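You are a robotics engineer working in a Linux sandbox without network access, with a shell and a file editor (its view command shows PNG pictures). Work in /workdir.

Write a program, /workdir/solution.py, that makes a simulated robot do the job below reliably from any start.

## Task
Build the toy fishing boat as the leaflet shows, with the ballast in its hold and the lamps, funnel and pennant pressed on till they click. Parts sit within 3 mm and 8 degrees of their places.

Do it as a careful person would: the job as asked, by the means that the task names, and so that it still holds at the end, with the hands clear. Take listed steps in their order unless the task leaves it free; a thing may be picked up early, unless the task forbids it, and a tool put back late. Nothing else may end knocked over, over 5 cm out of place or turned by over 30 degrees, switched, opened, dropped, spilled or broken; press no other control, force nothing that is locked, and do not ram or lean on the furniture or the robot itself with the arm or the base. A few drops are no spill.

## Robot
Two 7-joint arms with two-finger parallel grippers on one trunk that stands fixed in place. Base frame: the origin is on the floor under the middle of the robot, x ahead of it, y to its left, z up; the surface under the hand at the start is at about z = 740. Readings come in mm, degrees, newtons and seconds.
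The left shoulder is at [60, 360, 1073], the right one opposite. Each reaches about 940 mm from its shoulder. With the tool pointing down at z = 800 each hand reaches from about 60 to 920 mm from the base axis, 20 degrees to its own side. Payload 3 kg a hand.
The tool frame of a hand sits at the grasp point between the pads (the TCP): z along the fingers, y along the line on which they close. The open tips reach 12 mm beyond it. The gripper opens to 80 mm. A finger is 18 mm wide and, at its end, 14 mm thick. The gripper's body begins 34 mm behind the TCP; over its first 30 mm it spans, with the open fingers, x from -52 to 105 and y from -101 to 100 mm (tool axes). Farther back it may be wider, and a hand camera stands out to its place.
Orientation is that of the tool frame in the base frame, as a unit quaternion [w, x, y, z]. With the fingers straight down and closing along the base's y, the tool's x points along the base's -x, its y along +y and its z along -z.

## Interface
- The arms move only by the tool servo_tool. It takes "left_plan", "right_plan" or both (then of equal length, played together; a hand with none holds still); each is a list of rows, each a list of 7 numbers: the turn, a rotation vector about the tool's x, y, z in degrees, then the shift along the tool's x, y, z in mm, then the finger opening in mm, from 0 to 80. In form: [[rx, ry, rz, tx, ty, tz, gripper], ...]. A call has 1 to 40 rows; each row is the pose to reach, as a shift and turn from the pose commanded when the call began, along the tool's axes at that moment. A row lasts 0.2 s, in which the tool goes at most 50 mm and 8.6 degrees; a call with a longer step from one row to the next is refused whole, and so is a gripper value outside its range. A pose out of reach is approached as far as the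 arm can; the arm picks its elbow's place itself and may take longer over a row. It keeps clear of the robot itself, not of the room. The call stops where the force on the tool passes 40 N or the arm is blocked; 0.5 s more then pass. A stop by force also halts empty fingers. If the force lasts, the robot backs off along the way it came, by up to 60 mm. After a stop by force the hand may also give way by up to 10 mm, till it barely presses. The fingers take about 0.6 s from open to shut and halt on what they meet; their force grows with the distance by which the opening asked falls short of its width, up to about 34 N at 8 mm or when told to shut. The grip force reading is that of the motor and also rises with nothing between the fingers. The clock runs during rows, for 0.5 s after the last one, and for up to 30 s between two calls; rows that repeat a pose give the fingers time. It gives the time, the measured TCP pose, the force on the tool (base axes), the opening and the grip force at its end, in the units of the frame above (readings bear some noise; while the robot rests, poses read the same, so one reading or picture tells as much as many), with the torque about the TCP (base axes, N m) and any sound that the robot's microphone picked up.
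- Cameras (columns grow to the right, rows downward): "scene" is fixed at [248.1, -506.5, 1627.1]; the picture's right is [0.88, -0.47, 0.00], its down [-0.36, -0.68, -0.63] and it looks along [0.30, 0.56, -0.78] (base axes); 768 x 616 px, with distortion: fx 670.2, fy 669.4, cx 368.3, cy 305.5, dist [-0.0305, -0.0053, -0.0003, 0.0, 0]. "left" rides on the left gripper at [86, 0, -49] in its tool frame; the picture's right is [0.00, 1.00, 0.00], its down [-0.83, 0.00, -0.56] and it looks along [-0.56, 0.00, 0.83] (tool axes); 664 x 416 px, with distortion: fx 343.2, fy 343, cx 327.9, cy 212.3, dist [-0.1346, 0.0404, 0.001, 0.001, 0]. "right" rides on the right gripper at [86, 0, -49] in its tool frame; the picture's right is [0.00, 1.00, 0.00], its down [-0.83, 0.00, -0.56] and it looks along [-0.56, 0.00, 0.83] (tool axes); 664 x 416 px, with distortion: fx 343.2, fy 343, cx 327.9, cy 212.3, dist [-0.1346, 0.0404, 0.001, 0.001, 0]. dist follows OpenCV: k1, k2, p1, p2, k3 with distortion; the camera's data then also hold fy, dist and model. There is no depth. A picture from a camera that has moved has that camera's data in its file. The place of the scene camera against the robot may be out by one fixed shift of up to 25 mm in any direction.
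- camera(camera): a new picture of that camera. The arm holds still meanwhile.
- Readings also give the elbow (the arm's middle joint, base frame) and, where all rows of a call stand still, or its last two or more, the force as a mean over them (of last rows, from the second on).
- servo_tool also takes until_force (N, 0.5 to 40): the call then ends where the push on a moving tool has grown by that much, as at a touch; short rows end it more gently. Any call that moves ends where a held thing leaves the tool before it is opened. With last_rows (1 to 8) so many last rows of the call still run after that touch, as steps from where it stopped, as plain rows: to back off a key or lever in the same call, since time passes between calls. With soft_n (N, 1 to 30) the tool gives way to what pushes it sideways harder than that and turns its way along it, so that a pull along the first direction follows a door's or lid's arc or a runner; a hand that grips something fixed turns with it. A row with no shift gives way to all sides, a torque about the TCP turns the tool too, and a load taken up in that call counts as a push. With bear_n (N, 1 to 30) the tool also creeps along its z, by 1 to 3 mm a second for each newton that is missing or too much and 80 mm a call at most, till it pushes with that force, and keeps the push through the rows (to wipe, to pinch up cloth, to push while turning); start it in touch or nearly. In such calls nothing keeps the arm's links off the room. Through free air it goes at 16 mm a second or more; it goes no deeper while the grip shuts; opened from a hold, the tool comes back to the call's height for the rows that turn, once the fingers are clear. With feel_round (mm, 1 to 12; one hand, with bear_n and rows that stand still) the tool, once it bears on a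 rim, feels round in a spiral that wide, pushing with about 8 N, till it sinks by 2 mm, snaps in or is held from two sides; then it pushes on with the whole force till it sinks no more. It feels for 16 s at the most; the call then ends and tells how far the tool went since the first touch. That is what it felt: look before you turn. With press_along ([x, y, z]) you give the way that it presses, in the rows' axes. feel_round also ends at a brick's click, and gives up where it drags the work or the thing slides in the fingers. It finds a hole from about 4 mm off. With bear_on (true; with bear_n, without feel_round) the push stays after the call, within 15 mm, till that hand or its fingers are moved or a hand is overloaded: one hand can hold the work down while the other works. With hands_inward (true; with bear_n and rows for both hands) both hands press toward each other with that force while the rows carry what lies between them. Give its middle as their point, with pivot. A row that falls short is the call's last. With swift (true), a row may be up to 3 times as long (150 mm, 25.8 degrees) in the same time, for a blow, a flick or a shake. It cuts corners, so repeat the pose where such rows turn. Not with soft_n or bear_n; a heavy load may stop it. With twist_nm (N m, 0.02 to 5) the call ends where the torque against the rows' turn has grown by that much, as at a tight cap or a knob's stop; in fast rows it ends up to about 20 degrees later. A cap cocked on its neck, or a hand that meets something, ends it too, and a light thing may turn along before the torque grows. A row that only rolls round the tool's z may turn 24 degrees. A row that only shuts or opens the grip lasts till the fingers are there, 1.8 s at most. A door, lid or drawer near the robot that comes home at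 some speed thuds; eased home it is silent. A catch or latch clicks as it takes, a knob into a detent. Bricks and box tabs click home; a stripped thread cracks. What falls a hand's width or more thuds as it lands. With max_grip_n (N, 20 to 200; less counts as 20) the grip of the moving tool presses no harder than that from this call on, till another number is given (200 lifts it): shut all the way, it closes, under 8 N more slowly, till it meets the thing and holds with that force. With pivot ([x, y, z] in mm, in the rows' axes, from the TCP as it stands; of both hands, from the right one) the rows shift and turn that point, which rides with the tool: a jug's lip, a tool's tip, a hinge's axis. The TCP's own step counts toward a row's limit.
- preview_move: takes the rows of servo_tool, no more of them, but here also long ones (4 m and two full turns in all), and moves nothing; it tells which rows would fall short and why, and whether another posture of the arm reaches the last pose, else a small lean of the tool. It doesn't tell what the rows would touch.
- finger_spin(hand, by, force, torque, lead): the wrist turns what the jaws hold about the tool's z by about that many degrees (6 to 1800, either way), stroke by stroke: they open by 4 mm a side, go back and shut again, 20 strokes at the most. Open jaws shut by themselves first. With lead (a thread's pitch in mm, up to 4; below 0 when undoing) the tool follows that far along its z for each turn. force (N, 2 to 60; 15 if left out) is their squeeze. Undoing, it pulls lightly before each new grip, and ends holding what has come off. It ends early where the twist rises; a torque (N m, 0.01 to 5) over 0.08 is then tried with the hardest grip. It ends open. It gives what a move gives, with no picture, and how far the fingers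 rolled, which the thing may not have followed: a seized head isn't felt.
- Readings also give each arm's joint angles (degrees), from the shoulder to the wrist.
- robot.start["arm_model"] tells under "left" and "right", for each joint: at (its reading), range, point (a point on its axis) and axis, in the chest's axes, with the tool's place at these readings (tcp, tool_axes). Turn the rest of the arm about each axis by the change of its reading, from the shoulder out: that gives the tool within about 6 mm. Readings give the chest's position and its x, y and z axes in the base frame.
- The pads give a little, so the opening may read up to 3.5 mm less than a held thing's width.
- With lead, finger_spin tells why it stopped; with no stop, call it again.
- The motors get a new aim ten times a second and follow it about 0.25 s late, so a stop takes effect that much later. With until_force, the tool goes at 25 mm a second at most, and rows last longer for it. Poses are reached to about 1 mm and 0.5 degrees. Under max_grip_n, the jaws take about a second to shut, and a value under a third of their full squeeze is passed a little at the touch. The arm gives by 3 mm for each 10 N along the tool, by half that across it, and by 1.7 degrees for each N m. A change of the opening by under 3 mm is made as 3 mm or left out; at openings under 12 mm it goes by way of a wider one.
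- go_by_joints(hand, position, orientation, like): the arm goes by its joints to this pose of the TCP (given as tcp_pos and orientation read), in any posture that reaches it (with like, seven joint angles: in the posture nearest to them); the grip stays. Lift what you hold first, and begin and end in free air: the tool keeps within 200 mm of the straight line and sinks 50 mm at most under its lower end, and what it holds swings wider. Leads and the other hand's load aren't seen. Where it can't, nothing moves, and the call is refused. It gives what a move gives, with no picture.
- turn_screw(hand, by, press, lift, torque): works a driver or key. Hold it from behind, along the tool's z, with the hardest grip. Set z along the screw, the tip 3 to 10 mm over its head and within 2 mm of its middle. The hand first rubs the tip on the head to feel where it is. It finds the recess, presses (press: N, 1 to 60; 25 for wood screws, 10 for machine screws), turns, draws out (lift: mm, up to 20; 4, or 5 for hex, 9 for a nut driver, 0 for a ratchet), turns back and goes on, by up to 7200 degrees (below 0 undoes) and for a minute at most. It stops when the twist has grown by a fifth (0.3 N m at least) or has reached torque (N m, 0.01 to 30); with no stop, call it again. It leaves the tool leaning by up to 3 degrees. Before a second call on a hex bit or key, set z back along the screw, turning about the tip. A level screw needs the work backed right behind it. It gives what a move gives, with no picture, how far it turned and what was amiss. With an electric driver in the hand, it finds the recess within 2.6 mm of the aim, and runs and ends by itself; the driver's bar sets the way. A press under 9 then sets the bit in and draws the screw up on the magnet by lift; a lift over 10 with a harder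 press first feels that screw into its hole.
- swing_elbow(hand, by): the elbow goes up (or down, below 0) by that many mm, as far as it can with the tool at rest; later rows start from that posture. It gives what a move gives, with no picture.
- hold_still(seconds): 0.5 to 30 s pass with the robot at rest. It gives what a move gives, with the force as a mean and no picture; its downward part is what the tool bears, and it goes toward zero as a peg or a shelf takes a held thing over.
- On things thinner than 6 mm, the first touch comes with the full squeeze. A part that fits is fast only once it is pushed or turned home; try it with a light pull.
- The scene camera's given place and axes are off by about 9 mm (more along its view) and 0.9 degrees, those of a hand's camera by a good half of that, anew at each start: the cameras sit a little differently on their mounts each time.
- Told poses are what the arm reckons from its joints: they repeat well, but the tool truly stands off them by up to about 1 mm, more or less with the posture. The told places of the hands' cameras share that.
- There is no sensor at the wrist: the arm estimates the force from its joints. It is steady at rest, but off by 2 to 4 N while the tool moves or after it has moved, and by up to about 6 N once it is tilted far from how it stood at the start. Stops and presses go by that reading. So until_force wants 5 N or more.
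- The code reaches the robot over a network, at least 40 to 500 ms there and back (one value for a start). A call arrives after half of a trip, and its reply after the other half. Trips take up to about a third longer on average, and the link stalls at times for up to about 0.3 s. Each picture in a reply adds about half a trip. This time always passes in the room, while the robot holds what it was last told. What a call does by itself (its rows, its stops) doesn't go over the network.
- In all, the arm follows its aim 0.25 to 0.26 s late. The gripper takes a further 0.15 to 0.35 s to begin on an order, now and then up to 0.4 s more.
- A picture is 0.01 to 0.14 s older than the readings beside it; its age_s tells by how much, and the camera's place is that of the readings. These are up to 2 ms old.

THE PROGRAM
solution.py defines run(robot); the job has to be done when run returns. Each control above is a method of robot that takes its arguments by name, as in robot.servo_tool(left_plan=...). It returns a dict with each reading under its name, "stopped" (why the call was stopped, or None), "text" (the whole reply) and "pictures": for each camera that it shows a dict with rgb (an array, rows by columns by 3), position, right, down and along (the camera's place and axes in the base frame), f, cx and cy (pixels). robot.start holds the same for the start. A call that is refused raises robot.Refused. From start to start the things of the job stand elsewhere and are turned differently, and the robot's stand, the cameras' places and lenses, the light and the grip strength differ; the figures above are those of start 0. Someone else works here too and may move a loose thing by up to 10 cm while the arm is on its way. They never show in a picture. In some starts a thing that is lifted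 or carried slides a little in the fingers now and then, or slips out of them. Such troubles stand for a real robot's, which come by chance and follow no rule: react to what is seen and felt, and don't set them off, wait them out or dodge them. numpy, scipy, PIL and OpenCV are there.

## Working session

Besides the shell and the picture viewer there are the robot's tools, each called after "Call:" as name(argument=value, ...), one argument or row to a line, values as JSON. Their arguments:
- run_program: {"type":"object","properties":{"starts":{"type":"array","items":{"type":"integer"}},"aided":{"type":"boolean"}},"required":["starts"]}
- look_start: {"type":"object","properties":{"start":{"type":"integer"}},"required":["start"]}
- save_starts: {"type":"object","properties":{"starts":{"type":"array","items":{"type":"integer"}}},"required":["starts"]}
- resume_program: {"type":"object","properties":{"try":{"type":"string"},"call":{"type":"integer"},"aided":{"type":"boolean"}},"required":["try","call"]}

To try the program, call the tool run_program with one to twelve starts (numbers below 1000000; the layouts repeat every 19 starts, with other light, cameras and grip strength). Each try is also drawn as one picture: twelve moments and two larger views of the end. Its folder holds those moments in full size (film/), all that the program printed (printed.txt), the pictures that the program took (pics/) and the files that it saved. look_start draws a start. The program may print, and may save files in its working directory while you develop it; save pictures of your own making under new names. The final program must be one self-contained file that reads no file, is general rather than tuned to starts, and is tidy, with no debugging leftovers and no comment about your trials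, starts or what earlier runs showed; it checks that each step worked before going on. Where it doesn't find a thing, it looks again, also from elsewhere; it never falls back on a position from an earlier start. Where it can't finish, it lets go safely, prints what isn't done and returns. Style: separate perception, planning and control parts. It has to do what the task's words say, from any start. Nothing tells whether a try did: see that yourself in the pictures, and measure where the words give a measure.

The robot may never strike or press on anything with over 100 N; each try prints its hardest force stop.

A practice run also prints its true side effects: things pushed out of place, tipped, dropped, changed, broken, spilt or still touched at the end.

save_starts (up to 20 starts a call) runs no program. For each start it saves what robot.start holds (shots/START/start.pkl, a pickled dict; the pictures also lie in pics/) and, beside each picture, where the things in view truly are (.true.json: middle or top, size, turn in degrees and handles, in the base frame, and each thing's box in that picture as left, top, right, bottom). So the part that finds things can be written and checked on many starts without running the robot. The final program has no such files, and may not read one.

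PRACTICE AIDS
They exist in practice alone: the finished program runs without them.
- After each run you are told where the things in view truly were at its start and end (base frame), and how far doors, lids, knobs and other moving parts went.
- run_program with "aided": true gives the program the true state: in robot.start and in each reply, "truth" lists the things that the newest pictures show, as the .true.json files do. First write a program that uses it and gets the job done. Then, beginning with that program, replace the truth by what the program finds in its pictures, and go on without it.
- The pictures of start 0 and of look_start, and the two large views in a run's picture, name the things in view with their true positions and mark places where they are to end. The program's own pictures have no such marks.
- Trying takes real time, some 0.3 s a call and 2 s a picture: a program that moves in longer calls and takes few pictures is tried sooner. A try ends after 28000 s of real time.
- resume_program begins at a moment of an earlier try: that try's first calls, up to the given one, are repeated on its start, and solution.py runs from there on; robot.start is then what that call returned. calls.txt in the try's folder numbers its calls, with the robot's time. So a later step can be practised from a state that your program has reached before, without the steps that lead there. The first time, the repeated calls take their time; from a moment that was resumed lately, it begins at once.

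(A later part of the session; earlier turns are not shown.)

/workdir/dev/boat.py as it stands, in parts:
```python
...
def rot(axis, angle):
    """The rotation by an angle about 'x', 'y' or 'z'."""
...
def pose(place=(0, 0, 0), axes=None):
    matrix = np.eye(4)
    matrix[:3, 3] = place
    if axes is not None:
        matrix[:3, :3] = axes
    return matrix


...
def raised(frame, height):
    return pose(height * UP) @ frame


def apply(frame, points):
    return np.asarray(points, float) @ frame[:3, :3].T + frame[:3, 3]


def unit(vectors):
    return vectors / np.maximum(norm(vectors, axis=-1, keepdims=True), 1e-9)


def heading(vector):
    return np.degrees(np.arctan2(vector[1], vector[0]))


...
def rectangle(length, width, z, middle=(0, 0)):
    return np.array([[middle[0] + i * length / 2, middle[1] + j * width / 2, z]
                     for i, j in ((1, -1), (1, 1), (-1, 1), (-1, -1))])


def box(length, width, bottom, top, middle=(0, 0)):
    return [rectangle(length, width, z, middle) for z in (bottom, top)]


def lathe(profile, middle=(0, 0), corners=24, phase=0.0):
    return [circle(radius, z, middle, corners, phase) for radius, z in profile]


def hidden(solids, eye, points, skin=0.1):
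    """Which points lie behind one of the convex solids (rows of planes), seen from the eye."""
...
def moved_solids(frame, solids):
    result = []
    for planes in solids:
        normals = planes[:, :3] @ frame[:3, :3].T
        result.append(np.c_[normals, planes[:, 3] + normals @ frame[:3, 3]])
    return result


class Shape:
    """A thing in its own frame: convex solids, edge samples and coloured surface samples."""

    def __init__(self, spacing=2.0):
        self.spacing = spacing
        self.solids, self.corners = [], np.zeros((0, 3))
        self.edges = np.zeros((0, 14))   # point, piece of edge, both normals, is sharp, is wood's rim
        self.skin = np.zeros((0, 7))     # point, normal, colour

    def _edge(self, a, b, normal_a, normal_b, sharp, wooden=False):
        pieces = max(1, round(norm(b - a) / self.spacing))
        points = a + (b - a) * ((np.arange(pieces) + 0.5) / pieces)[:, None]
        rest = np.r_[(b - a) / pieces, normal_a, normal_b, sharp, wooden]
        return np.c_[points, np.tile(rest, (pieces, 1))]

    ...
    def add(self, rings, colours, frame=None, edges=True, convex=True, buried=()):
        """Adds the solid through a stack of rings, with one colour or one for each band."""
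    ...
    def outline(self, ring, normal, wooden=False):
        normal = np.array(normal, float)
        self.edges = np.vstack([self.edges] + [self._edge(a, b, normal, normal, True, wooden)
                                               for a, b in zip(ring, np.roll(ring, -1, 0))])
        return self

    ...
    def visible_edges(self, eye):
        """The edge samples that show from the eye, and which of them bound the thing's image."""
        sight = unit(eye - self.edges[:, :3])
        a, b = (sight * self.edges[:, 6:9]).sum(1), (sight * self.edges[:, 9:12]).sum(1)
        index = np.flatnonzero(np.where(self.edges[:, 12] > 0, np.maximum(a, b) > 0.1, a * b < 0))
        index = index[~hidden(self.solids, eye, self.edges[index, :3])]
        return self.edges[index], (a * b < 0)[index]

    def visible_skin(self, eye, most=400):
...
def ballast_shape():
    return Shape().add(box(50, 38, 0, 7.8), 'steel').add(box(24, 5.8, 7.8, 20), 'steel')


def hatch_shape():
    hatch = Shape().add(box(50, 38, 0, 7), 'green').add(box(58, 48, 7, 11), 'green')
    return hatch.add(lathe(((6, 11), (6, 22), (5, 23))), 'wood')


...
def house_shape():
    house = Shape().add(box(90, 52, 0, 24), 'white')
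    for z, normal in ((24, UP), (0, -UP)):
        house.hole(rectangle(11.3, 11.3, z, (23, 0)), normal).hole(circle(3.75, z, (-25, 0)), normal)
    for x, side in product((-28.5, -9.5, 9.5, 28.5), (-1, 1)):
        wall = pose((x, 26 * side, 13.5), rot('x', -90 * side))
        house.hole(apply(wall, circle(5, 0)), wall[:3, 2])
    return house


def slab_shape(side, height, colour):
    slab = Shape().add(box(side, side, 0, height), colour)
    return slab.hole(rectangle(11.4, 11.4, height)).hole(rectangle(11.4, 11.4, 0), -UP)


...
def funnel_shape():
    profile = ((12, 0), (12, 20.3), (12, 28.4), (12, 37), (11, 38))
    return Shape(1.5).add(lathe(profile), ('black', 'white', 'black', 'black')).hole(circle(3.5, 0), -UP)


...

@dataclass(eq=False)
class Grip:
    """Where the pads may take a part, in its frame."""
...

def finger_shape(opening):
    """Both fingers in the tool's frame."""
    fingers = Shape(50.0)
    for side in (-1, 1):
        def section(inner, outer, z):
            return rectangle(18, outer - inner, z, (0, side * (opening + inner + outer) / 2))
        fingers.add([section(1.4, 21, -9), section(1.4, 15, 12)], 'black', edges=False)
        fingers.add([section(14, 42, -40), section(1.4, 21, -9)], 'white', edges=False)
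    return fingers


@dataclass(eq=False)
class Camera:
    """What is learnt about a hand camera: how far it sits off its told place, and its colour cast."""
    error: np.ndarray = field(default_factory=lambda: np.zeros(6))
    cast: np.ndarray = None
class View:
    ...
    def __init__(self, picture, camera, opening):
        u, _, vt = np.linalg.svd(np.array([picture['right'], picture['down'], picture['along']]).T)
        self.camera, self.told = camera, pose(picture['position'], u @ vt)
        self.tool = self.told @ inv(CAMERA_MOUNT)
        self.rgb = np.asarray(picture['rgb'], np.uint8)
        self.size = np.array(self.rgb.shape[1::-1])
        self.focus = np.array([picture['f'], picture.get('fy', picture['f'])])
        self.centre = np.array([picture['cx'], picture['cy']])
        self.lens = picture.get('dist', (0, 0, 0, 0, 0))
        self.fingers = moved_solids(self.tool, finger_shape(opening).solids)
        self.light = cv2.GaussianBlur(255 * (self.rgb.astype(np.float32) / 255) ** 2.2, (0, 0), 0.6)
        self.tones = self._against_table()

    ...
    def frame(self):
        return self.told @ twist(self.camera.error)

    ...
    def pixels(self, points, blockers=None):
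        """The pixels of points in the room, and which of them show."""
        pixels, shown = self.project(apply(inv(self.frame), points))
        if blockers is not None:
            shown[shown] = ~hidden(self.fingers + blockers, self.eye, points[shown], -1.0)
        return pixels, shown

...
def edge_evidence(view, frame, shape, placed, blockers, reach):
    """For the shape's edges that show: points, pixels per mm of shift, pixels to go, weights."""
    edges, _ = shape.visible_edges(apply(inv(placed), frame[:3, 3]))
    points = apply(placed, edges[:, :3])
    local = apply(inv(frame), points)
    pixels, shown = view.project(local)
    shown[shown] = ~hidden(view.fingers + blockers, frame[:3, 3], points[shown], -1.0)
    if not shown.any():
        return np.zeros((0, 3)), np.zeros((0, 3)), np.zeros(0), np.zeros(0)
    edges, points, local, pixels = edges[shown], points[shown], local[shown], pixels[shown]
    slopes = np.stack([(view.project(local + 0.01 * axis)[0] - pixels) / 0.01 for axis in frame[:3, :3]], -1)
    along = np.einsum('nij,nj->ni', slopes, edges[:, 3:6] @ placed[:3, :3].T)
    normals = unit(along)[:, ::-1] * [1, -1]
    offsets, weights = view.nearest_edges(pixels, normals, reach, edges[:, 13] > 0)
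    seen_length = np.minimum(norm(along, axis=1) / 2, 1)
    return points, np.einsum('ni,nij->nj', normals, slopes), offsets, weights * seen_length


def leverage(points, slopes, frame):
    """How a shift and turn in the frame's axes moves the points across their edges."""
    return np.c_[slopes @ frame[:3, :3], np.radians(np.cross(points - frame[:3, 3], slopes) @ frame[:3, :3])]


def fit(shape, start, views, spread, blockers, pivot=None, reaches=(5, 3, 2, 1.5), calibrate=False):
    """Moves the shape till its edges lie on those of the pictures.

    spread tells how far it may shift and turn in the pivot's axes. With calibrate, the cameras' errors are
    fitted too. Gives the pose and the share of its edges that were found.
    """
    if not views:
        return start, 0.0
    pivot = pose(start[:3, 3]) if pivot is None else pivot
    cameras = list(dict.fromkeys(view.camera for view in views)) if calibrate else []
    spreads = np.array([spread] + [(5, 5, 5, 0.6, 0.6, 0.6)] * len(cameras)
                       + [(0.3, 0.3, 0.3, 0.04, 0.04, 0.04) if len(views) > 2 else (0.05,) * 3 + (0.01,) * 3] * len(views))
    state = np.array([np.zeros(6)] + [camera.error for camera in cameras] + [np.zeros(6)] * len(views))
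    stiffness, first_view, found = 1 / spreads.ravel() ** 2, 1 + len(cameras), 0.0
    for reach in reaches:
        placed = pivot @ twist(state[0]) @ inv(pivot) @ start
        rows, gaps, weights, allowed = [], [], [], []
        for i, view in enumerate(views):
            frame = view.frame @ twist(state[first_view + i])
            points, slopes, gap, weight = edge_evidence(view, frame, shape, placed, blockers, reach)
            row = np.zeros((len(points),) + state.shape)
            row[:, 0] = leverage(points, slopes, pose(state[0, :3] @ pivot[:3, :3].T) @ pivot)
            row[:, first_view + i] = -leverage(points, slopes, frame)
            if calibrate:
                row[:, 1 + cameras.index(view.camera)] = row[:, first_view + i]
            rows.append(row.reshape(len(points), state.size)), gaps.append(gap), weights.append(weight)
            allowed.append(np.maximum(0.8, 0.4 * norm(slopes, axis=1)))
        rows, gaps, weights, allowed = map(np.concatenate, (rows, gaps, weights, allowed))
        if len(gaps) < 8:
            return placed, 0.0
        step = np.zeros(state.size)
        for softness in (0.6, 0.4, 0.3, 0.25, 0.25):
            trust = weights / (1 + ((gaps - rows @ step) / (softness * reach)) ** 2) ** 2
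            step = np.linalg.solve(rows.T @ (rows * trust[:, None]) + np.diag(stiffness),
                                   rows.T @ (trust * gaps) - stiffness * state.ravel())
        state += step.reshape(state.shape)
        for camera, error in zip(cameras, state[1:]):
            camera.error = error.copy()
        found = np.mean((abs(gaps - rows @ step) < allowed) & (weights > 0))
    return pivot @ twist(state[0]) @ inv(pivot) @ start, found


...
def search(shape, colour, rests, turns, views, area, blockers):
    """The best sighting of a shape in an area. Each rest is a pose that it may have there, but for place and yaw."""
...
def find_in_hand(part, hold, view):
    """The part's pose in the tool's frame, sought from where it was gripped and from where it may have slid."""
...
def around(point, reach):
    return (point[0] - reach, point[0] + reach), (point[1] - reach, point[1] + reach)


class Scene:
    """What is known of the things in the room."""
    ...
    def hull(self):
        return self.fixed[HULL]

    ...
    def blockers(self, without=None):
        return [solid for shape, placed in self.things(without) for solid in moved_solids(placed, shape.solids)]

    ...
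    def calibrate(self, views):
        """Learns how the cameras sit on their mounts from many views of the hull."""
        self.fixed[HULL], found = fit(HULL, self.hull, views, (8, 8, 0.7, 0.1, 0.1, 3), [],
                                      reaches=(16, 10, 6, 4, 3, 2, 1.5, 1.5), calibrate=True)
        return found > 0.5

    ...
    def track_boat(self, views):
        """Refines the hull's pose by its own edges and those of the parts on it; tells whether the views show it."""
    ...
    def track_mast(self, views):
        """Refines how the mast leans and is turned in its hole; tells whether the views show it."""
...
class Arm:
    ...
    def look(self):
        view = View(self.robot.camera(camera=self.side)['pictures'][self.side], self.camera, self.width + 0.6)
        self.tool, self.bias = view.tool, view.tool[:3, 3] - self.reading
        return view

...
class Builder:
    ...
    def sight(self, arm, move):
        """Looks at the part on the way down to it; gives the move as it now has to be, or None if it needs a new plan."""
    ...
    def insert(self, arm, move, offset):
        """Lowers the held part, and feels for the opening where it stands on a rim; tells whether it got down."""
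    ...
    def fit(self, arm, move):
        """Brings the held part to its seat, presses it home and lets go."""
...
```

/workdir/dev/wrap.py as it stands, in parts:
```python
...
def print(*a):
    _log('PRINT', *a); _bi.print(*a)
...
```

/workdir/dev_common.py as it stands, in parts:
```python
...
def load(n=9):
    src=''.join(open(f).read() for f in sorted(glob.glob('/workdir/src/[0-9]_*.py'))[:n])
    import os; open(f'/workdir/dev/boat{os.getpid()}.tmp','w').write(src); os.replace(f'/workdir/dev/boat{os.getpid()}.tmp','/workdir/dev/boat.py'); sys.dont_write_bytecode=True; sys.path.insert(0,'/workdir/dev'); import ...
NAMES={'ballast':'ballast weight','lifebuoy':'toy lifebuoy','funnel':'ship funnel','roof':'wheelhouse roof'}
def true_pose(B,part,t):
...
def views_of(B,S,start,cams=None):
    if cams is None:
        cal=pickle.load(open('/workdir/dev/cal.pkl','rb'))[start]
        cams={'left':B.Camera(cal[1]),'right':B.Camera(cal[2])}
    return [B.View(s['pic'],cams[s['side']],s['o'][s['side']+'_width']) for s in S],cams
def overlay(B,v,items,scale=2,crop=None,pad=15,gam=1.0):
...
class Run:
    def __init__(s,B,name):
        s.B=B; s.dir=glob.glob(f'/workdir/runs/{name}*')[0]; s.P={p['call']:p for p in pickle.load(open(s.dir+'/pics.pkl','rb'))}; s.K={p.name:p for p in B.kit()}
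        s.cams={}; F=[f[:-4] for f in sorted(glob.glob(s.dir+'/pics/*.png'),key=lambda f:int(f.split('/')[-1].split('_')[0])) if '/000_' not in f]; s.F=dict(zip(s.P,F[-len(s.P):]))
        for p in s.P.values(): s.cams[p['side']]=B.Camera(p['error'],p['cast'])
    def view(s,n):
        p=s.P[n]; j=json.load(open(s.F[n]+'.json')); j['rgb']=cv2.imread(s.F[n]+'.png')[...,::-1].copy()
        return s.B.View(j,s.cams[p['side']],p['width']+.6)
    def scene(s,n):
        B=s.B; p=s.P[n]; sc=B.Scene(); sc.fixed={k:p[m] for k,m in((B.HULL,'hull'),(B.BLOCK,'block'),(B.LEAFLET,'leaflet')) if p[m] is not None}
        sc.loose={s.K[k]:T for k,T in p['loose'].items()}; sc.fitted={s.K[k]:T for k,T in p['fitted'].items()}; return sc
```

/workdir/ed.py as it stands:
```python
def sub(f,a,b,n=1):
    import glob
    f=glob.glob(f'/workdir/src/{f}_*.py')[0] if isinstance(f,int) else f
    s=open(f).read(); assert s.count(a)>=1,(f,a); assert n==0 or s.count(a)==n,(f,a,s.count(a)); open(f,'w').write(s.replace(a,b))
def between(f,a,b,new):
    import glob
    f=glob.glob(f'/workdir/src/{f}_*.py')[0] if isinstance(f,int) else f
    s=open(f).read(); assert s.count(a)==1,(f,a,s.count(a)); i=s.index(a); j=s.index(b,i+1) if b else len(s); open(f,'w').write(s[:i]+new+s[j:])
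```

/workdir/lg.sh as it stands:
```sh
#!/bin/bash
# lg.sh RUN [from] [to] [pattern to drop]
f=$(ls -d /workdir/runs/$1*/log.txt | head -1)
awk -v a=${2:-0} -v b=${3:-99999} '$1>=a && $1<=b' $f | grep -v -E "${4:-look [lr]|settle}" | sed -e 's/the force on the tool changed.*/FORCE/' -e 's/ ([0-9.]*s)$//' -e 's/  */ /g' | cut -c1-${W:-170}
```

```bash
cd /workdir && cat > /tmp/e2.py <<'EOF'
import sys; sys.path.insert(0,'/workdir')
from ed import *
between(3,"def finger_shape(","@dataclass(eq=False)\nclass Camera",'''def finger_shape(opening):
    """Both fingers in the tool's frame; their edges are those of the pads that the hand's camera sees best."""
    fingers = Shape(1.5)
    for side in (-1, 1):
        def section(inner, outer, z):
            return rectangle(18, outer - inner, z, (0, side * (opening + inner + outer) / 2))
        for rings in ([section(1.4, 16, -9), section(1.4, 14, 10)], [section(14, 42, -40), section(1.4, 16, -9)]):
            fingers.solids += Shape(50.0).add(rings, 'black', edges=False).solids
        inner, outer = side * opening / 2, side * (opening / 2 + 9.3)
        fingers.outline(np.array([(9, inner, 9.6), (9, outer, 9.6), (9, outer, -5.6), (9, inner, -5.6)]), (1, 0, 0))
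    fingers.edges = fingers.edges[abs(fingers.edges[:, 1]) > opening / 2 + 1.5]
    return fingers


''')
sub(3,"""        self.fingers = moved_solids(self.tool, finger_shape(opening).solids)
""","""        self.hand = finger_shape(opening)
        self.fingers = moved_solids(self.tool, self.hand.solids)
""")
sub(3,"shown[shown] = ~hidden(view.fingers + blockers, frame[:3, 3], points[shown], -1.0)","shown[shown] = ~hidden(blockers, frame[:3, 3], points[shown], -1.0)")
sub(3,"""            points, slopes, gap, weight = edge_evidence(view, frame, shape, placed, blockers, reach)
""","""            points, slopes, gap, weight = edge_evidence(view, frame, shape, placed, view.fingers + blockers, reach)
""")
sub(3,"""            allowed.append(np.maximum(0.8, 0.4 * norm(slopes, axis=1)))
""","""            allowed.append(np.maximum(0.8, 0.4 * norm(slopes, axis=1)))
            if calibrate and reach < 10:
                points, slopes, gap, weight = edge_evidence(view, view.frame, view.hand, view.tool, [], 2 * reach)
                row = np.zeros((len(points),) + state.shape)
                row[:, 1 + cameras.index(view.camera)] = -leverage(points, slopes, view.frame)
                rows.append(row.reshape(len(points), state.size) / 2), gaps.append(gap / 2), weights.append(weight)
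                allowed.append(np.ones(len(points)))
""")
sub(3,"""With calibrate, the cameras' errors are
    fitted too.""","""With calibrate, the cameras' errors are
    fitted too, by the shape and by the fingers.""")
sub(5,"self.camera, self.width + 0.6)","self.camera, self.width)")
sub('dev_common.py',"p['width']+.6)","p['width'])")
EOF
python3 /tmp/e2.py; cat > t15.py <<'EOF'
from dev_common import *
B=load(); cal=pickle.load(open('dev/cal.pkl','rb')); inv=np.linalg.inv; D=[]; new={}; HH=[]
for st in range(19):
    S=pickle.load(open(f'data/s{st}.pkl','rb')); V,cams=views_of(B,S,st,{'left':B.Camera(),'right':B.Camera()})
    V=[v for v,s in zip(V,S) if s['o'][s['side']+'_width']>79]
    sc=B.Scene(); sc.fixed[B.HULL]=B.pose((3,-2,0))@cal[st][0]; ok=sc.calibrate(V); new[st]=(sc.hull,cams['left'].error,cams['right'].error)
    t={x['name']:x for s in S for x in s['truth']}['toy hull']['centre']; e=sc.hull[:3,3]-[t[0],t[1],797]; HH.append(np.r_[e,cal[st][0][:3,3]-[t[0],t[1],797]])
    D+=[cams['left'].error-cal[st][1],cams['right'].error-cal[st][2]]
    if st<6: print(st,ok,e,D[-2],D[-1])
print(np.mean(D,0),np.std(D,0)); print(np.mean(HH,0),np.std(HH,0)); pickle.dump(new,open('dev/cal2.pkl','wb'))
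EOF
python3 t15.py
```

```text
0 True [ 0.36 -0.08  0.15] [ 0.21 -0.56  0.63 -0.07 -0.04 -0.01] [-0.52 -0.24  0.73 -0.    0.1   0.03]
1 True [-0.17 -0.99 -0.05] [ 0.21  0.5  -0.22  0.07 -0.01 -0.03] [-0.13 -0.17  0.13 -0.08  0.06 -0.  ]
2 True [0.06 0.73 1.18] [ 0.48 -0.57  0.64 -0.02 -0.09 -0.05] [-0.3   0.1   0.34  0.05  0.08  0.01]
3 True [-0.33 -0.33  0.07] [-0.06  0.83 -0.81  0.09  0.02 -0.01] [ 0.14  0.09 -0.31 -0.07 -0.01 -0.02]
4 True [0.4  0.85 0.5 ] [-0.9  -0.22 -1.08 -0.1   0.1   0.06] [-0.39  0.77 -0.84  0.1   0.01  0.01]
5 True [ 0.02 -0.2  -0.2 ] [ 1.32 -0.16  0.96  0.02 -0.17 -0.05] [-0.06 -0.65  1.01 -0.07  0.06  0.  ]
[-0.05 -0.06  0.15 -0.01  0.02  0.  ] [0.48 0.56 0.62 0.07 0.07 0.03]
[ 0.08  0.09  0.14 -0.03  0.07  0.18] [0.53 0.56 0.4  0.51 0.6  0.71]
```

```bash
cd /workdir && cat > t16.py <<'EOF'
from dev_common import *
import re,copy
B=load(); inv=np.linalg.inv; E={0:[],1:[]}
for name in sys.argv[1:]:
    R=Run(B,name); L=open(R.dir+'/log.txt').read(); nc=int(re.search(r'^\s*(\d+).* calibrate',L,re.M)[1]); calls=[c for c in R.P if c<=nc]
    hand=[(int(m[1]),m[2]) for m in re.finditer(r'^\s*(\d+) +[\d.]+ find_in_hand (.*?) e\d',L,re.M)]
    seen=set(); hand=[h for h in hand if not (h[1] in seen or seen.add(h[1]))]
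    for new in (0,1):
        if new:
            for c in R.cams.values(): c.error=np.zeros(6)
            sc=R.scene(nc); sc.calibrate([R.view(c) for c in calls]); print(name,[c.error for c in R.cams.values()])
        for c,n in hand:
            t=R.P[c]['truth']; p=R.K[n]; tt=t.get(NAMES.get(n,n))
            if not tt or tt['tilt']>2 or 'toy hull' not in t: continue
            v=R.view(c); T=true_pose(B,p,tt); s=B.find_in_hand(p,inv(v.tool)@T,v); s=B.find_in_hand(p,s.pose,v); e=B.apply(v.tool@s.pose,p.shape.middle)-tt['centre']
            v.fingers+=B.moved_solids(v.tool@s.pose,p.shape.solids); sc=R.scene(c); sc.track_boat([v]); sc.track_boat([v]); h=sc.hull[:3,3]-np.r_[t['toy hull']['centre'][:2],797]
            ax=B.rot('z',B.heading(v.tool[:3,0])); E[new].append((n,(e-h)@ax,e@ax))
for n in dict.fromkeys(e[0] for e in E[0]):
    print(n.ljust(15),*[str(np.array([e[1][0] for e in E[k] if e[0]==n]).round(1))+str(np.array([e[1][1] for e in E[k] if e[0]==n]).round(1)) for k in (0,1)])
for k in (0,1): A=np.array([e[1] for e in E[k]]); print(A.mean(0),A.std(0))
EOF
python3 t16.py 023 025_start1 025_start4
```

```text
023 [array([ 0.29, -3.32, -0.95, -0.28, -0.14,  0.02]), array([ 1.97, -0.19,  2.66, -0.15,  0.38, -0.4 ])]
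025_start1 [array([ -1.19,  -4.86, -12.28,  -0.25,   0.33,   0.04]), array([-2.3 ,  3.58, -2.89, -0.01, -0.5 ,  0.31])]
025_start4 [array([-0.81,  3.69, 10.43, -0.63, -0.05, -0.18]), array([-1.  ,  1.44, -0.52, -0.04, -0.11, -0.32])]
ballast         [-1.2 -1.  -1.4][-0.4 -0.2 -0.6] [-1.  -0.9 -1. ][-0.2 -0.3 -0.6]
starboard lamp  [-0.7  1.4 -0.1][-0.6 -0.1 -0.9] [-0.3  1.3 -1.3][-0.6 -0.1 -1. ]
port lamp       [0.2 0.5][-0.3 -0.5] [ 0.5 -0.6][-0.2 -0.4]
hatch cover     [-0.6  0.3 -1.4][-0.2 -0.8  0.5] [-0.6  0.1 -1. ][-0.3 -0.8  0.3]
net drum        [-0.2  0.2 -0.6][0.1 0.5 0.5] [-0.1  0.2 -0.4][0.1 0.5 0.2]
lifebuoy        [ 0.5  0.7 -0.4][-0.5 -0.  -0.2] [0.6 0.7 0.8][-0.5 -0.1  0. ]
deck house      [ 0.1 -1.7][1.1 0.5] [ 0.1 -1.5][1.  0.5]
funnel          [-0.7 -0.1][-0.8  0.4] [-0.7 -0.2][-0.8  0.4]
wheelhouse      [-1.9 -1.4][-0.9 -0.1] [-1.9 -1.3][-0.9 -0.2]
roof            [-0.4  0.4][0.8 0.6] [0.2 0.2][0.6 0.4]
roof lamp       [1.6 0.1][-0.1 -0.7] [ 0.9 -0.1][-0.  -0.7]
mast            [0.5 0.6][-0.2 -0.7] [0.9 0.4][-0.3 -0.6]
lookout tub     [0.3 1.2][ 0.5 -0.3] [-0.7  0.9][ 0.6 -0.2]
pennant         [ 0.3 -1.4][-0.1  0.1] [ 0.5 -1.2][-0.1  0.3]
[-0.19 -0.1  -0.56] [0.88 0.51 0.81]
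[-0.19 -0.12 -0.38] [0.81 0.49 0.55]
```

```bash
cd /workdir && cat > t17.py <<'EOF'
from dev_common import *
B=load(); inv=np.linalg.inv; R=Run(B,'025_start1'); ims=[]
import re
L=open(R.dir+'/log.txt').read(); print(re.findall(r'(\d+) +[\d.]+ find_in_hand wheelh',L))
for c,n in ((253,'deck house'),(int(re.findall(r'(\d+) +[\d.]+ find_in_hand wheelh',L)[1]),'wheelhouse')):
    t=R.P[c]['truth']; p=R.K[n]; tt=t[n]; v=R.view(c); T=true_pose(B,p,tt); s=B.find_in_hand(p,inv(v.tool)@T,v); s=B.find_in_hand(p,s.pose,v); print(tt,t['toy hull']['centre'],B.apply(v.tool@s.pose,p.shape.middle))
    sc=R.scene(c); v.fingers+=B.moved_solids(v.tool@s.pose,p.shape.solids); sc.track_boat([v]); print(sc.hull[:3,3]); v=R.view(c)
    ims.append(overlay(B,v,[(p.shape,v.tool@s.pose),(B.HULL,sc.hull)],scale=2.2,crop=(170,60,500,416)))
cv2.imwrite('v/a.png',np.hstack(ims))
EOF
python3 t17.py
```

```text
['414', '416']
{'name': 'deck house', 'centre': [610.0, 19.0, 883.0], 'size': [90.0, 52.0, 24.0], 'yaw': -90.0, 'tilt': 0, 'foot_top_z': [871.0, 895.0]} [609.0, 0.0, 809.0] [610.28  16.31 881.7 ]
[609.95  -0.57 797.07]
{'name': 'wheelhouse', 'centre': [610.0, -5.0, 884.0], 'size': [42.0, 42.0, 26.0], 'yaw': -179.0, 'tilt': 1, 'foot_top_z': [871.0, 898.0]} [610.0, 0.0, 809.0] [611.05  -7.25 883.28]
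[610.29  -0.7  796.93]
```

View /workdir/v/a.png

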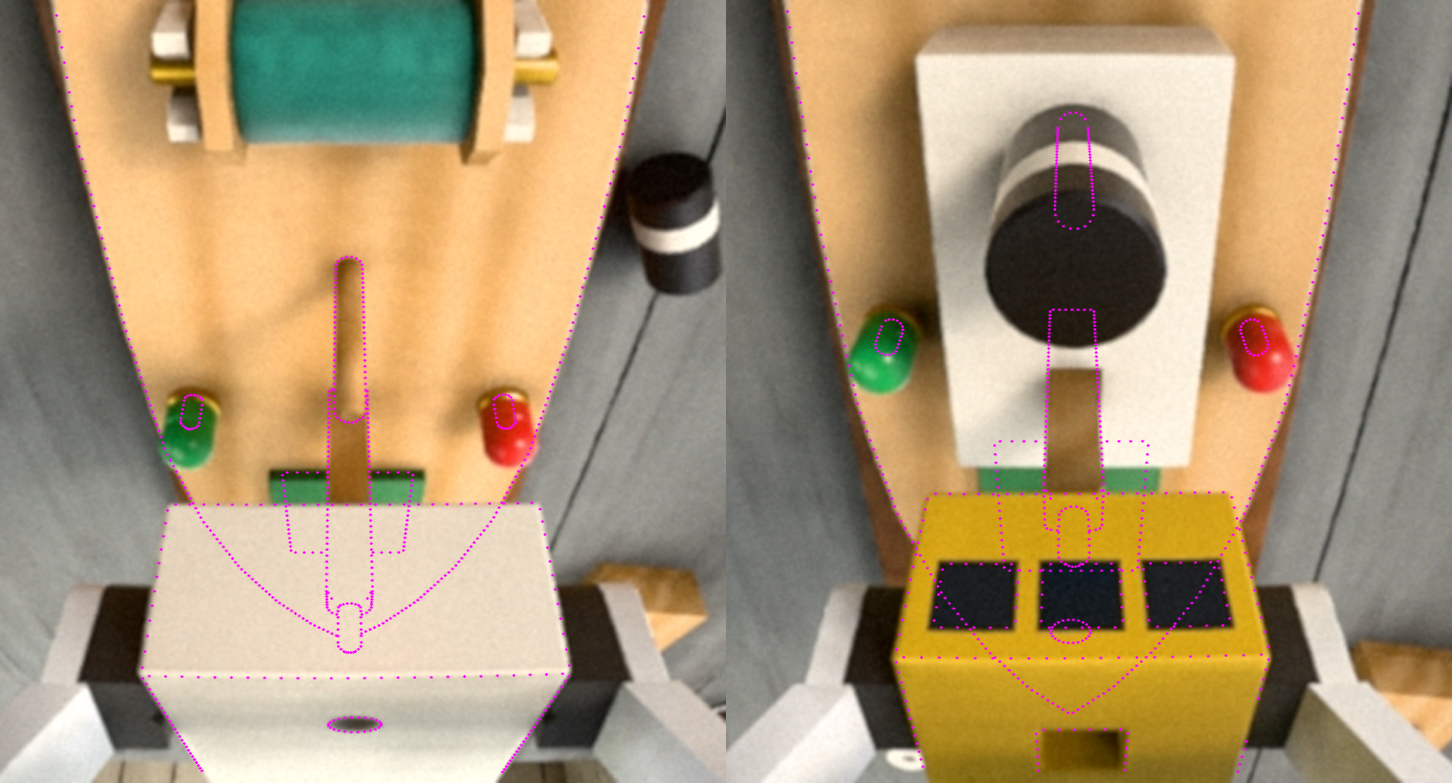

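```bash
cd /workdir && cat > /tmp/e3.py <<'EOF'
import sys; sys.path.insert(0,'/workdir')
from ed import *
sub(1,"""    def __init__(self, spacing=2.0):
        self.spacing = spacing
""","""    def __init__(self, spacing=2.0, rounding=0.0):
        self.spacing, self.rounding = spacing, rounding
""")
sub(1,"np.zeros((0, 14))   # point, piece of edge, both normals, is sharp, is wood's rim","np.zeros((0, 15))   # point, piece of edge, both normals, is sharp, is wood's rim, rounding")
sub(1,"sharp, wooden]\n","sharp, wooden, self.rounding * (normal_a @ normal_b < 0.5)]\n")
sub(1,"""        return self.edges[index], (a * b < 0)[index]
""","""        edges, bounding = self.edges[index], (a * b < 0)[index]
        outward, sideways = edges[:, 6:9] + edges[:, 9:12], np.cross(edges[:, 3:6], sight[index])
        seen = np.where(bounding[:, None], sideways * (sideways * outward).sum(1, keepdims=True), outward)
        edges[:, :3] += edges[:, 14:] * (unit(seen) - outward)
        return edges, bounding
""")
EOF
python3 /tmp/e3.py; cat > t18.py <<'EOF'
from dev_common import *
import re,copy
B=load(); inv=np.linalg.inv; E={}; RS=(0,0.5,1,1.5)
for name in sys.argv[1:]:
    R=Run(B,name); L=open(R.dir+'/log.txt').read(); nc=int(re.search(r'^\s*(\d+).* calibrate',L,re.M)[1]); calls=[c for c in R.P if c<=nc]
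    for c in R.cams.values(): c.error=np.zeros(6)
    sc=R.scene(nc); sc.calibrate([R.view(c) for c in calls])
    for m in re.finditer(r'^\s*(\d+) +[\d.]+ (recognise|find_in_hand) (.*?) (True|e\d)',L,re.M):
        c,n=int(m[1]),m[3]; p=R.K[n]; tt=R.P[c]['truth'].get(NAMES.get(n,n))
        if not tt or 2<tt['tilt']<85: continue
        v=R.view(c); T=true_pose(B,p,tt); row=[]
        if n=='pennant' and tt['tilt']>2: continue
        for r in RS:
            p.shape.edges[:,14]=r*((p.shape.edges[:,6:9]*p.shape.edges[:,9:12]).sum(1)<0.5)
            F,f=B.fit(p.shape,T,[v],(4,4,4,.5,.5,2),[],B.pose(tt['centre']),(8,5,3,2,1.5)); e=B.apply(F,p.shape.middle)-tt['centre']
            _,_,g,w=B.edge_evidence(v,v.frame,p.shape,F,v.fingers,2); ray=np.array(tt['centre'])-v.eye
            row.append((100*e@ray/(ray@ray),(w*np.minimum(g*g,1.5)).sum()/w.sum()))
        E.setdefault((n,m[2][:4]),[]).append(row)
for k in sorted(E): A=np.array(E[k]); print(k[0][:10].ljust(10),k[1],len(A),'depth%',np.median(A[...,0],0).round(1),'sd',A[:,0,0].std().round(1),'rms',np.sqrt(A[...,1].mean(0)))
EOF
python3 t18.py 023 025_start1 025_start4 025_start3
```

```text
ballast    find 8 depth% [ 1.2  0.6 -0.2 -1.2] sd 0.6 rms [0.57 0.55 0.5  0.57]
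ballast    reco 8 depth% [2.3 1.9 1.6 1.2] sd 0.9 rms [0.56 0.57 0.57 0.58]
deck house find 10 depth% [1.8 1.2 0.7 0.4] sd 0.3 rms [0.48 0.44 0.47 0.56]
deck house reco 10 depth% [ 0.7  0.4 -0.1 -0.5] sd 0.4 rms [0.35 0.32 0.3  0.32]
funnel     find 4 depth% [ 0.4  0.6  0.4 -0.2] sd 0.6 rms [0.51 0.41 0.36 0.4 ]
funnel     reco 13 depth% [0.1 0.  0.  0.1] sd 0.5 rms [0.59 0.58 0.58 0.59]
hatch cove find 6 depth% [-0.2 -1.  -1.3 -1.7] sd 0.6 rms [0.61 0.61 0.63 0.74]
hatch cove reco 10 depth% [ 1.   0.6  0.1 -0.6] sd 0.6 rms [0.54 0.6  0.61 0.65]
lifebuoy   find 6 depth% [-0.6 -0.6 -0.6 -0.6] sd 0.7 rms [0.5 0.5 0.5 0.5]
lifebuoy   reco 6 depth% [0. 0. 0. 0.] sd 0.3 rms [0.38 0.38 0.38 0.38]
lookout tu find 8 depth% [ 0.7 -0.9 -2.6 -4.2] sd 0.9 rms [0.71 0.71 0.68 0.68]
lookout tu reco 4 depth% [ 0.  -1.1 -2.1 -2.6] sd 0.5 rms [0.46 0.48 0.54 0.61]
mast       find 4 depth% [1.8 1.6 1.5 1.4] sd 0.7 rms [0.43 0.46 0.5  0.48]
mast       reco 6 depth% [0.7 0.8 1.2 1.3] sd 0.8 rms [0.54 0.56 0.55 0.55]
net drum   find 6 depth% [ 0.3 -0.4 -1.2 -1.9] sd 0.5 rms [0.5  0.57 0.7  0.74]
net drum   reco 6 depth% [ 0.2 -0.1 -0.3 -0.5] sd 0.3 rms [0.51 0.55 0.69 0.75]
pennant    find 8 depth% [-3.9 -2.7 -2.5 -3.6] sd 3.4 rms [0.65 0.69 0.69 0.75]
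pennant    reco 6 depth% [-0.5 -0.8 -0.6 -0.5] sd 0.7 rms [0.61 0.71 0.76 0.76]
port lamp  find 7 depth% [-1. -1. -1. -1.] sd 1.1 rms [0.62 0.62 0.62 0.62]
port lamp  reco 20 depth% [-0.2 -0.2 -0.2 -0.2] sd 0.8 rms [0.61 0.61 0.61 0.61]
roof       find 4 depth% [2.4 1.7 1.  0.4] sd 0.3 rms [0.59 0.62 0.66 0.64]
roof       reco 4 depth% [1.9 1.4 0.9 0.5] sd 0.1 rms [0.38 0.35 0.35 0.37]
roof lamp  find 3 depth% [0.5 0.5 0.5 0.5] sd 2.3 rms [0.61 0.61 0.61 0.61]
roof lamp  reco 8 depth% [0.1 0.1 0.1 0.1] sd 0.5 rms [0.63 0.63 0.63 0.63]
starboard  find 6 depth% [0.2 0.2 0.2 0.2] sd 1.0 rms [0.69 0.69 0.69 0.69]
starboard  reco 20 depth% [-0.1 -0.1 -0.1 -0.1] sd 0.9 rms [0.57 0.57 0.57 0.57]
wheelhouse find 4 depth% [ 1.6  1.1  0.5 -0.2] sd 0.5 rms [0.66 0.68 0.7  0.7 ]
wheelhouse reco 4 depth% [ 1.1  0.7  0.2 -0.2] sd 0.2 rms [0.51 0.53 0.54 0.55]
```

```bash
cd /workdir && cat > /tmp/e4.py <<'EOF'
import sys; sys.path.insert(0,'/workdir')
from ed import *
sub(2,"return Shape().add(box(50, 38, 0, 7.8)","return Shape(rounding=1.2).add(box(50, 38, 0, 7.8)")
sub(2,"hatch = Shape()","hatch = Shape(rounding=0.5)")
sub(2,"house = Shape().add(box(90","house = Shape(rounding=1.3).add(box(90")
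sub(2,"slab = Shape()","slab = Shape(rounding=1.4)")
sub(2,"return Shape(1.5).add(lathe(profile), ('black'","return Shape(1.5, 0.8).add(lathe(profile), ('black'")
EOF
python3 /tmp/e4.py; W=200 ./lg.sh 025_start1 527 570 | grep -E "recog|in_hand|insert|next_move|track_mast" | cut -c1-150 | head -24; cat > t17.py <<'EOF'
from dev_common import *
B=load(); inv=np.linalg.inv; ims=[]
import re
for name in sys.argv[2:]:
  R=Run(B,name); L=open(R.dir+'/log.txt').read(); n=sys.argv[1]
  c=int(re.findall(r'(\d+) +[\d.]+ find_in_hand '+n,L)[1])
  t=R.P[c]['truth']; p=R.K[n]; tt=t[n]; v=R.view(c); T=true_pose(B,p,tt); s=B.find_in_hand(p,inv(v.tool)@T,v); print(tt,B.apply(v.tool@s.pose,p.shape.middle))
  sc=R.scene(c); v.fingers+=B.moved_solids(v.tool@s.pose,p.shape.solids); sc.track_mast([v]); v=R.view(c); mx=int(v.pixels(v.tool[None,:3,3])[0][0,0])
  ims.append(overlay(B,v,[(p.shape,v.tool@s.pose)]+[(q.shape,sc.hull@T) for q,T in sc.fitted.items() if q.on_mast or q.name=='mast'],scale=3.4,crop=(mx-100,180,mx+100,416)))
cv2.imwrite('v/a.png',np.hstack(ims))
EOF
python3 t17.py pennant 025_start1 023
```

```text
 527 1444.8 recognise pennant True [ 630.38 -435.04 740. ] ERR [-1.53 -0.54 0.5 ] tilt 0/0 yaw 128.0/127
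 527 1444.8 next_move == pennant right cost 0.3 w15 [ 630.4 -435. 753.5] y-83 t-0 > [ 608.3 -123.4 892.5] y60 t1 final True
 529 1448.0 recognise pennant True [ 631.02 -434.9 739.97] ERR [-0.95 -0.44 0.48] tilt 0/0 yaw 128.0/127
 531 1450.0 recognise pennant True [ 631.09 -435.32 738.99] ERR [-0.85 -0.87 -0.49] tilt 0/0 yaw 128.0/127
 537 1464.7 find_in_hand pennant e0.74 c0.88 change [-0.08 0.47 -0.35] [ 0.04 -3.29 0.37] ERR [-0.28 -0.29 -2.32] tilt 0/3 yaw -94.0/-91
 537 1464.7 track_mast True [123.99 -0.04 -28.01 0.57 0.62 -0. ] e0.83 ERR [-1.58 -1.4 -0.09] tilt 0/1 yaw 164.0/-90 
 539 1466.4 find_in_hand pennant e0.75 c0.89 change [-0.06 0.46 -0.32] [ 0.04 -3.21 0.32] ERR [-1.05 -0.57 -2.14] tilt 2/1 yaw -93.0/-90
 539 1466.4 track_mast True [123.98 -0.06 -28.01 0.62 0.8 -0. ] e0.90 ERR [-1.75 -1.59 -0.12] tilt 0/1 yaw 164.0/-90 
 540 1469.8 insert pennant False [1.47 1.35 9.93]
 542 1471.0 find_in_hand pennant e0.77 c0.87 change [ 0.1 0.42 -0.44] [ 0.03 -3.44 0.3 ] ERR [-1.11 -1.26 -1.42] tilt 2/1 yaw -93.0/-90
 542 1471.0 track_mast True [123.97 -0.05 -28.01 0.54 0.79 -0. ] e0.85 ERR [-1.53 -1.58 -0.12] tilt 0/1 yaw 164.0/-90 
 543 1474.1 insert pennant False [-0.56 -0.38 10.8 ]
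 545 1475.3 find_in_hand pennant e0.76 c0.88 change [ 0.06 0.39 -0.39] [ 0.04 -3.46 0.3 ] ERR [-0.57 -1.32 -2.02] tilt 2/1 yaw -94.0/-90
 545 1475.3 track_mast True [123.97 -0.03 -28.01 0.49 0.66 -0. ] e0.79 ERR [-1.45 -1.48 -0.15] tilt 0/1 yaw 164.0/-90 
 546 1478.3 insert pennant False [ 0.83 -1.14 10.56]
 548 1479.5 find_in_hand pennant e0.78 c0.86 change [ 0.08 0.4 -0.44] [ 0.02 -3.64 0.2 ] ERR [-0.07 -1.41 -2.23] tilt 2/1 yaw -93.0/-90
 548 1479.5 track_mast True [123.99 -0.01 -28. 0.43 0.62 -0. ] e0.76 ERR [-1.3 -1.42 -0.15] tilt 0/1 yaw 164.0/-90 
 549 1482.5 insert pennant False [ 0.78 -0.07 10.9 ]
 551 1483.7 find_in_hand pennant e0.73 c0.88 change [-0.09 0.42 -0.32] [ 0.03 -3.58 0.25] ERR [-0.52 -0.36 -1.95] tilt 3/1 yaw -94.0/-90
 551 1483.7 track_mast True [123.98 -0.02 -28.01 0.48 0.56 -0. ] e0.78 ERR [-1.37 -1.35 -0.12] tilt 0/1 yaw 164.0/-90 
 552 1486.7 insert pennant False [-0.16 0.76 10.68]
 554 1487.8 find_in_hand pennant e0.76 c0.87 change [-0.02 0.41 -0.38] [ 0.03 -3.67 0.22] ERR [-0.68 -0.59 -2.4 ] tilt 3/1 yaw -93.0/-90
 554 1487.8 track_mast True [123.99 -0.01 -28.01 0.54 0.7 -0. ] e0.82 ERR [-1.26 -1.64 -0.1 ] tilt 0/1 yaw 164.0/-90 
 555 1490.8 insert pennant False [-0.55 0.28 10.72]
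{'name': 'pennant', 'centre': [610.0, -139.0, 916.0], 'size': [42.0, 15.0, 35.0], 'yaw': -93.0, 'tilt': 2, 'foot_top_z': [898.0, 934.0]} [ 608.25 -140.02  914.8 ]
{'name': 'pennant', 'centre': [609.0, -40.0, 913.0], 'size': [42.0, 15.0, 35.0], 'yaw': -89.0, 'tilt': 0, 'foot_top_z': [896.0, 931.0]} [609.47 -40.06 913.05]
```

View /workdir/v/a.png

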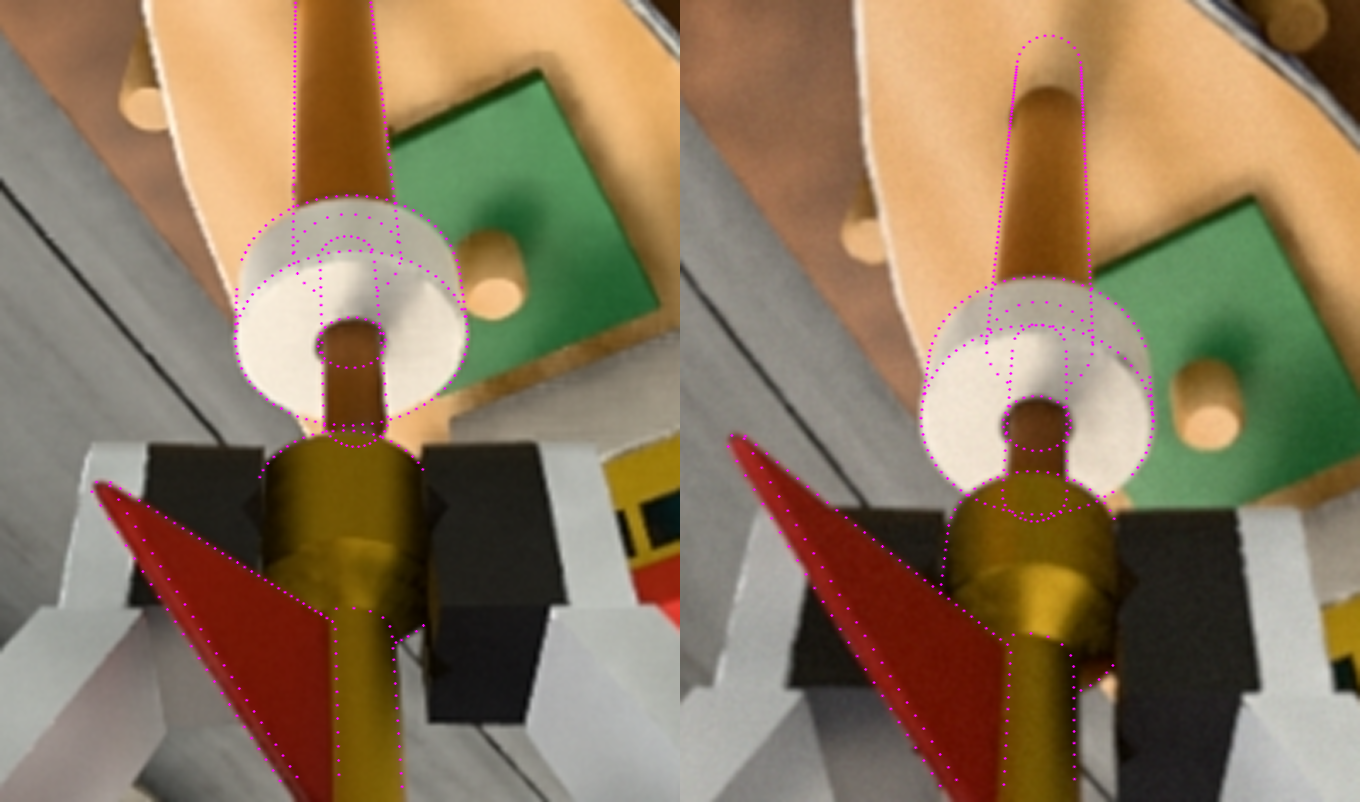

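```bash
cd /workdir && W=170 ./lg.sh 025_start4 155 168 "look [lr]" | grep -v servo | cut -c1-150; cat > t19.py <<'EOF'
from dev_common import *
B=load(); inv=np.linalg.inv; ims=[]; R=Run(B,sys.argv[1]); n=sys.argv[2]; p=R.K[n]
for c in map(int,sys.argv[3:]):
    v=R.view(c); sc=R.scene(c); tt=R.P[c]['truth'][NAMES.get(n,n)]; bl=sc.blockers(p.shape); px=v.pixels(np.array([tt['centre']]))[0][0].astype(int); row=[]
    for rest in p.rests:
        s=B.search(p.shape,p.colour,[B.raised(rest,740)],p.turns,[v],B.around(tt['centre'],100),bl); print(c,tt['tilt'],'up',rest[2,2].round(1),f'e{s.edges:.2f} c{s.colours:.2f} m{s.merit:.2f}',B.apply(s.pose,p.shape.middle)-tt['centre'])
        x,y=np.clip(px,45,[619,371]); row.append(overlay(B,v,[(p.shape,s.pose)],scale=3,crop=(x-45,y-45,x+45,y+45)))
    ims.append(np.vstack(row))
cv2.imwrite('v/a.png',np.hstack(ims))
EOF
python3 - <<'EOF'
import pickle
print([p['call'] for p in pickle.load(open('/workdir/runs/025_start4/pics.pkl','rb')) if 130<p['call']<200])
EOF
```

```text
 155 385.9 find_fallen port lamp True [ 451.21 -367.16 735.69] up [-0.08 -0.04 1. ] ERR [ 1.05 1.25 -1.45] tilt 90/5 yaw 74.0/-1
 155 385.9 next_move == port lamp right cost 2.0 w14 [ 452.4 -366.3 756.2] y-1 t12 > [652.9 45.8 816.5] y-30 t7 final True
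 155 385.9 route right to [ 474.3 -362.3 858.8] y-1 t12 rows 17 top 985 
 157 395.1 settle e0.66 c0.94
 157 395.1 find port lamp False 
 157 395.1 recognise port lamp True [ 450.42 -367.26 735.7 ] ERR [ 0.26 1.14 -1.44] tilt 90/5 yaw 74.0/-1
 159 396.9 settle e0.56 c0.91
 159 396.9 recognise port lamp True [ 450.25 -367.15 735.53] ERR [ 0.13 1.18 -1.62] tilt 90/5 yaw 74.0/-6
 162 403.6 route right to [653.2 45.6 847. ] y-30 t7 rows 19 top 847 
 164 409.1 find_in_hand port lamp e0.68 c0.68 change [-1.05 0.01 -0.51] [-0.01 -0.19 -0.01] ERR [ 0.62 1.19 -0.83] tilt 93/0 yaw 73.0/-30
 164 409.1 track_boat True [610.84 51.16 796.36] -89.94 
 166 410.7 find_in_hand port lamp e0.66 c0.68 change [-0.9 0.06 -0.29] [-0.01 -0.19 -0.01] ERR [ 0.64 1.52 -1.45] tilt 93/0 yaw 71.0/-30
 166 410.7 track_boat True [610.75 51.33 796.21] -89.94 
 168 423.8 insert port lamp True [-7.43 3.76 3.05]
[133, 135, 138, 140, 143, 145, 148, 150, 152, 155, 157, 159, 164, 166, 178, 180, 183, 186, 190, 192]
```

```bash
cd /workdir && python3 t19.py 025_start4 "port lamp" 150 152 155 157 159
```

```text
150 90 up 1.0 e0.71 c0.98 m0.83 [-1.51  0.66  2.9 ]
150 90 up 0.0 e0.59 c0.89 m0.72 [0.91 0.59 0.02]
152 90 up 1.0 e0.82 c0.88 m0.85 [0.63 1.78 2.91]
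152 90 up 0.0 e0.73 c0.90 m0.81 [ 0.2   1.81 -0.  ]
155 90 up 1.0 e0.72 c0.95 m0.82 [-0.1  -0.64  2.89]
155 90 up 0.0 e0.71 c0.89 m0.79 [0.08 0.36 0.01]
157 90 up 1.0 e0.65 c0.97 m0.79 [-1.33  1.16  2.94]
157 90 up 0.0 e0.61 c0.93 m0.75 [ 0.16  0.85 -0.07]
159 90 up 1.0 e0.65 c0.91 m0.77 [-2.55  1.72  2.78]
159 90 up 0.0 e0.92 c0.91 m0.92 [0.35 0.76 0.15]
```

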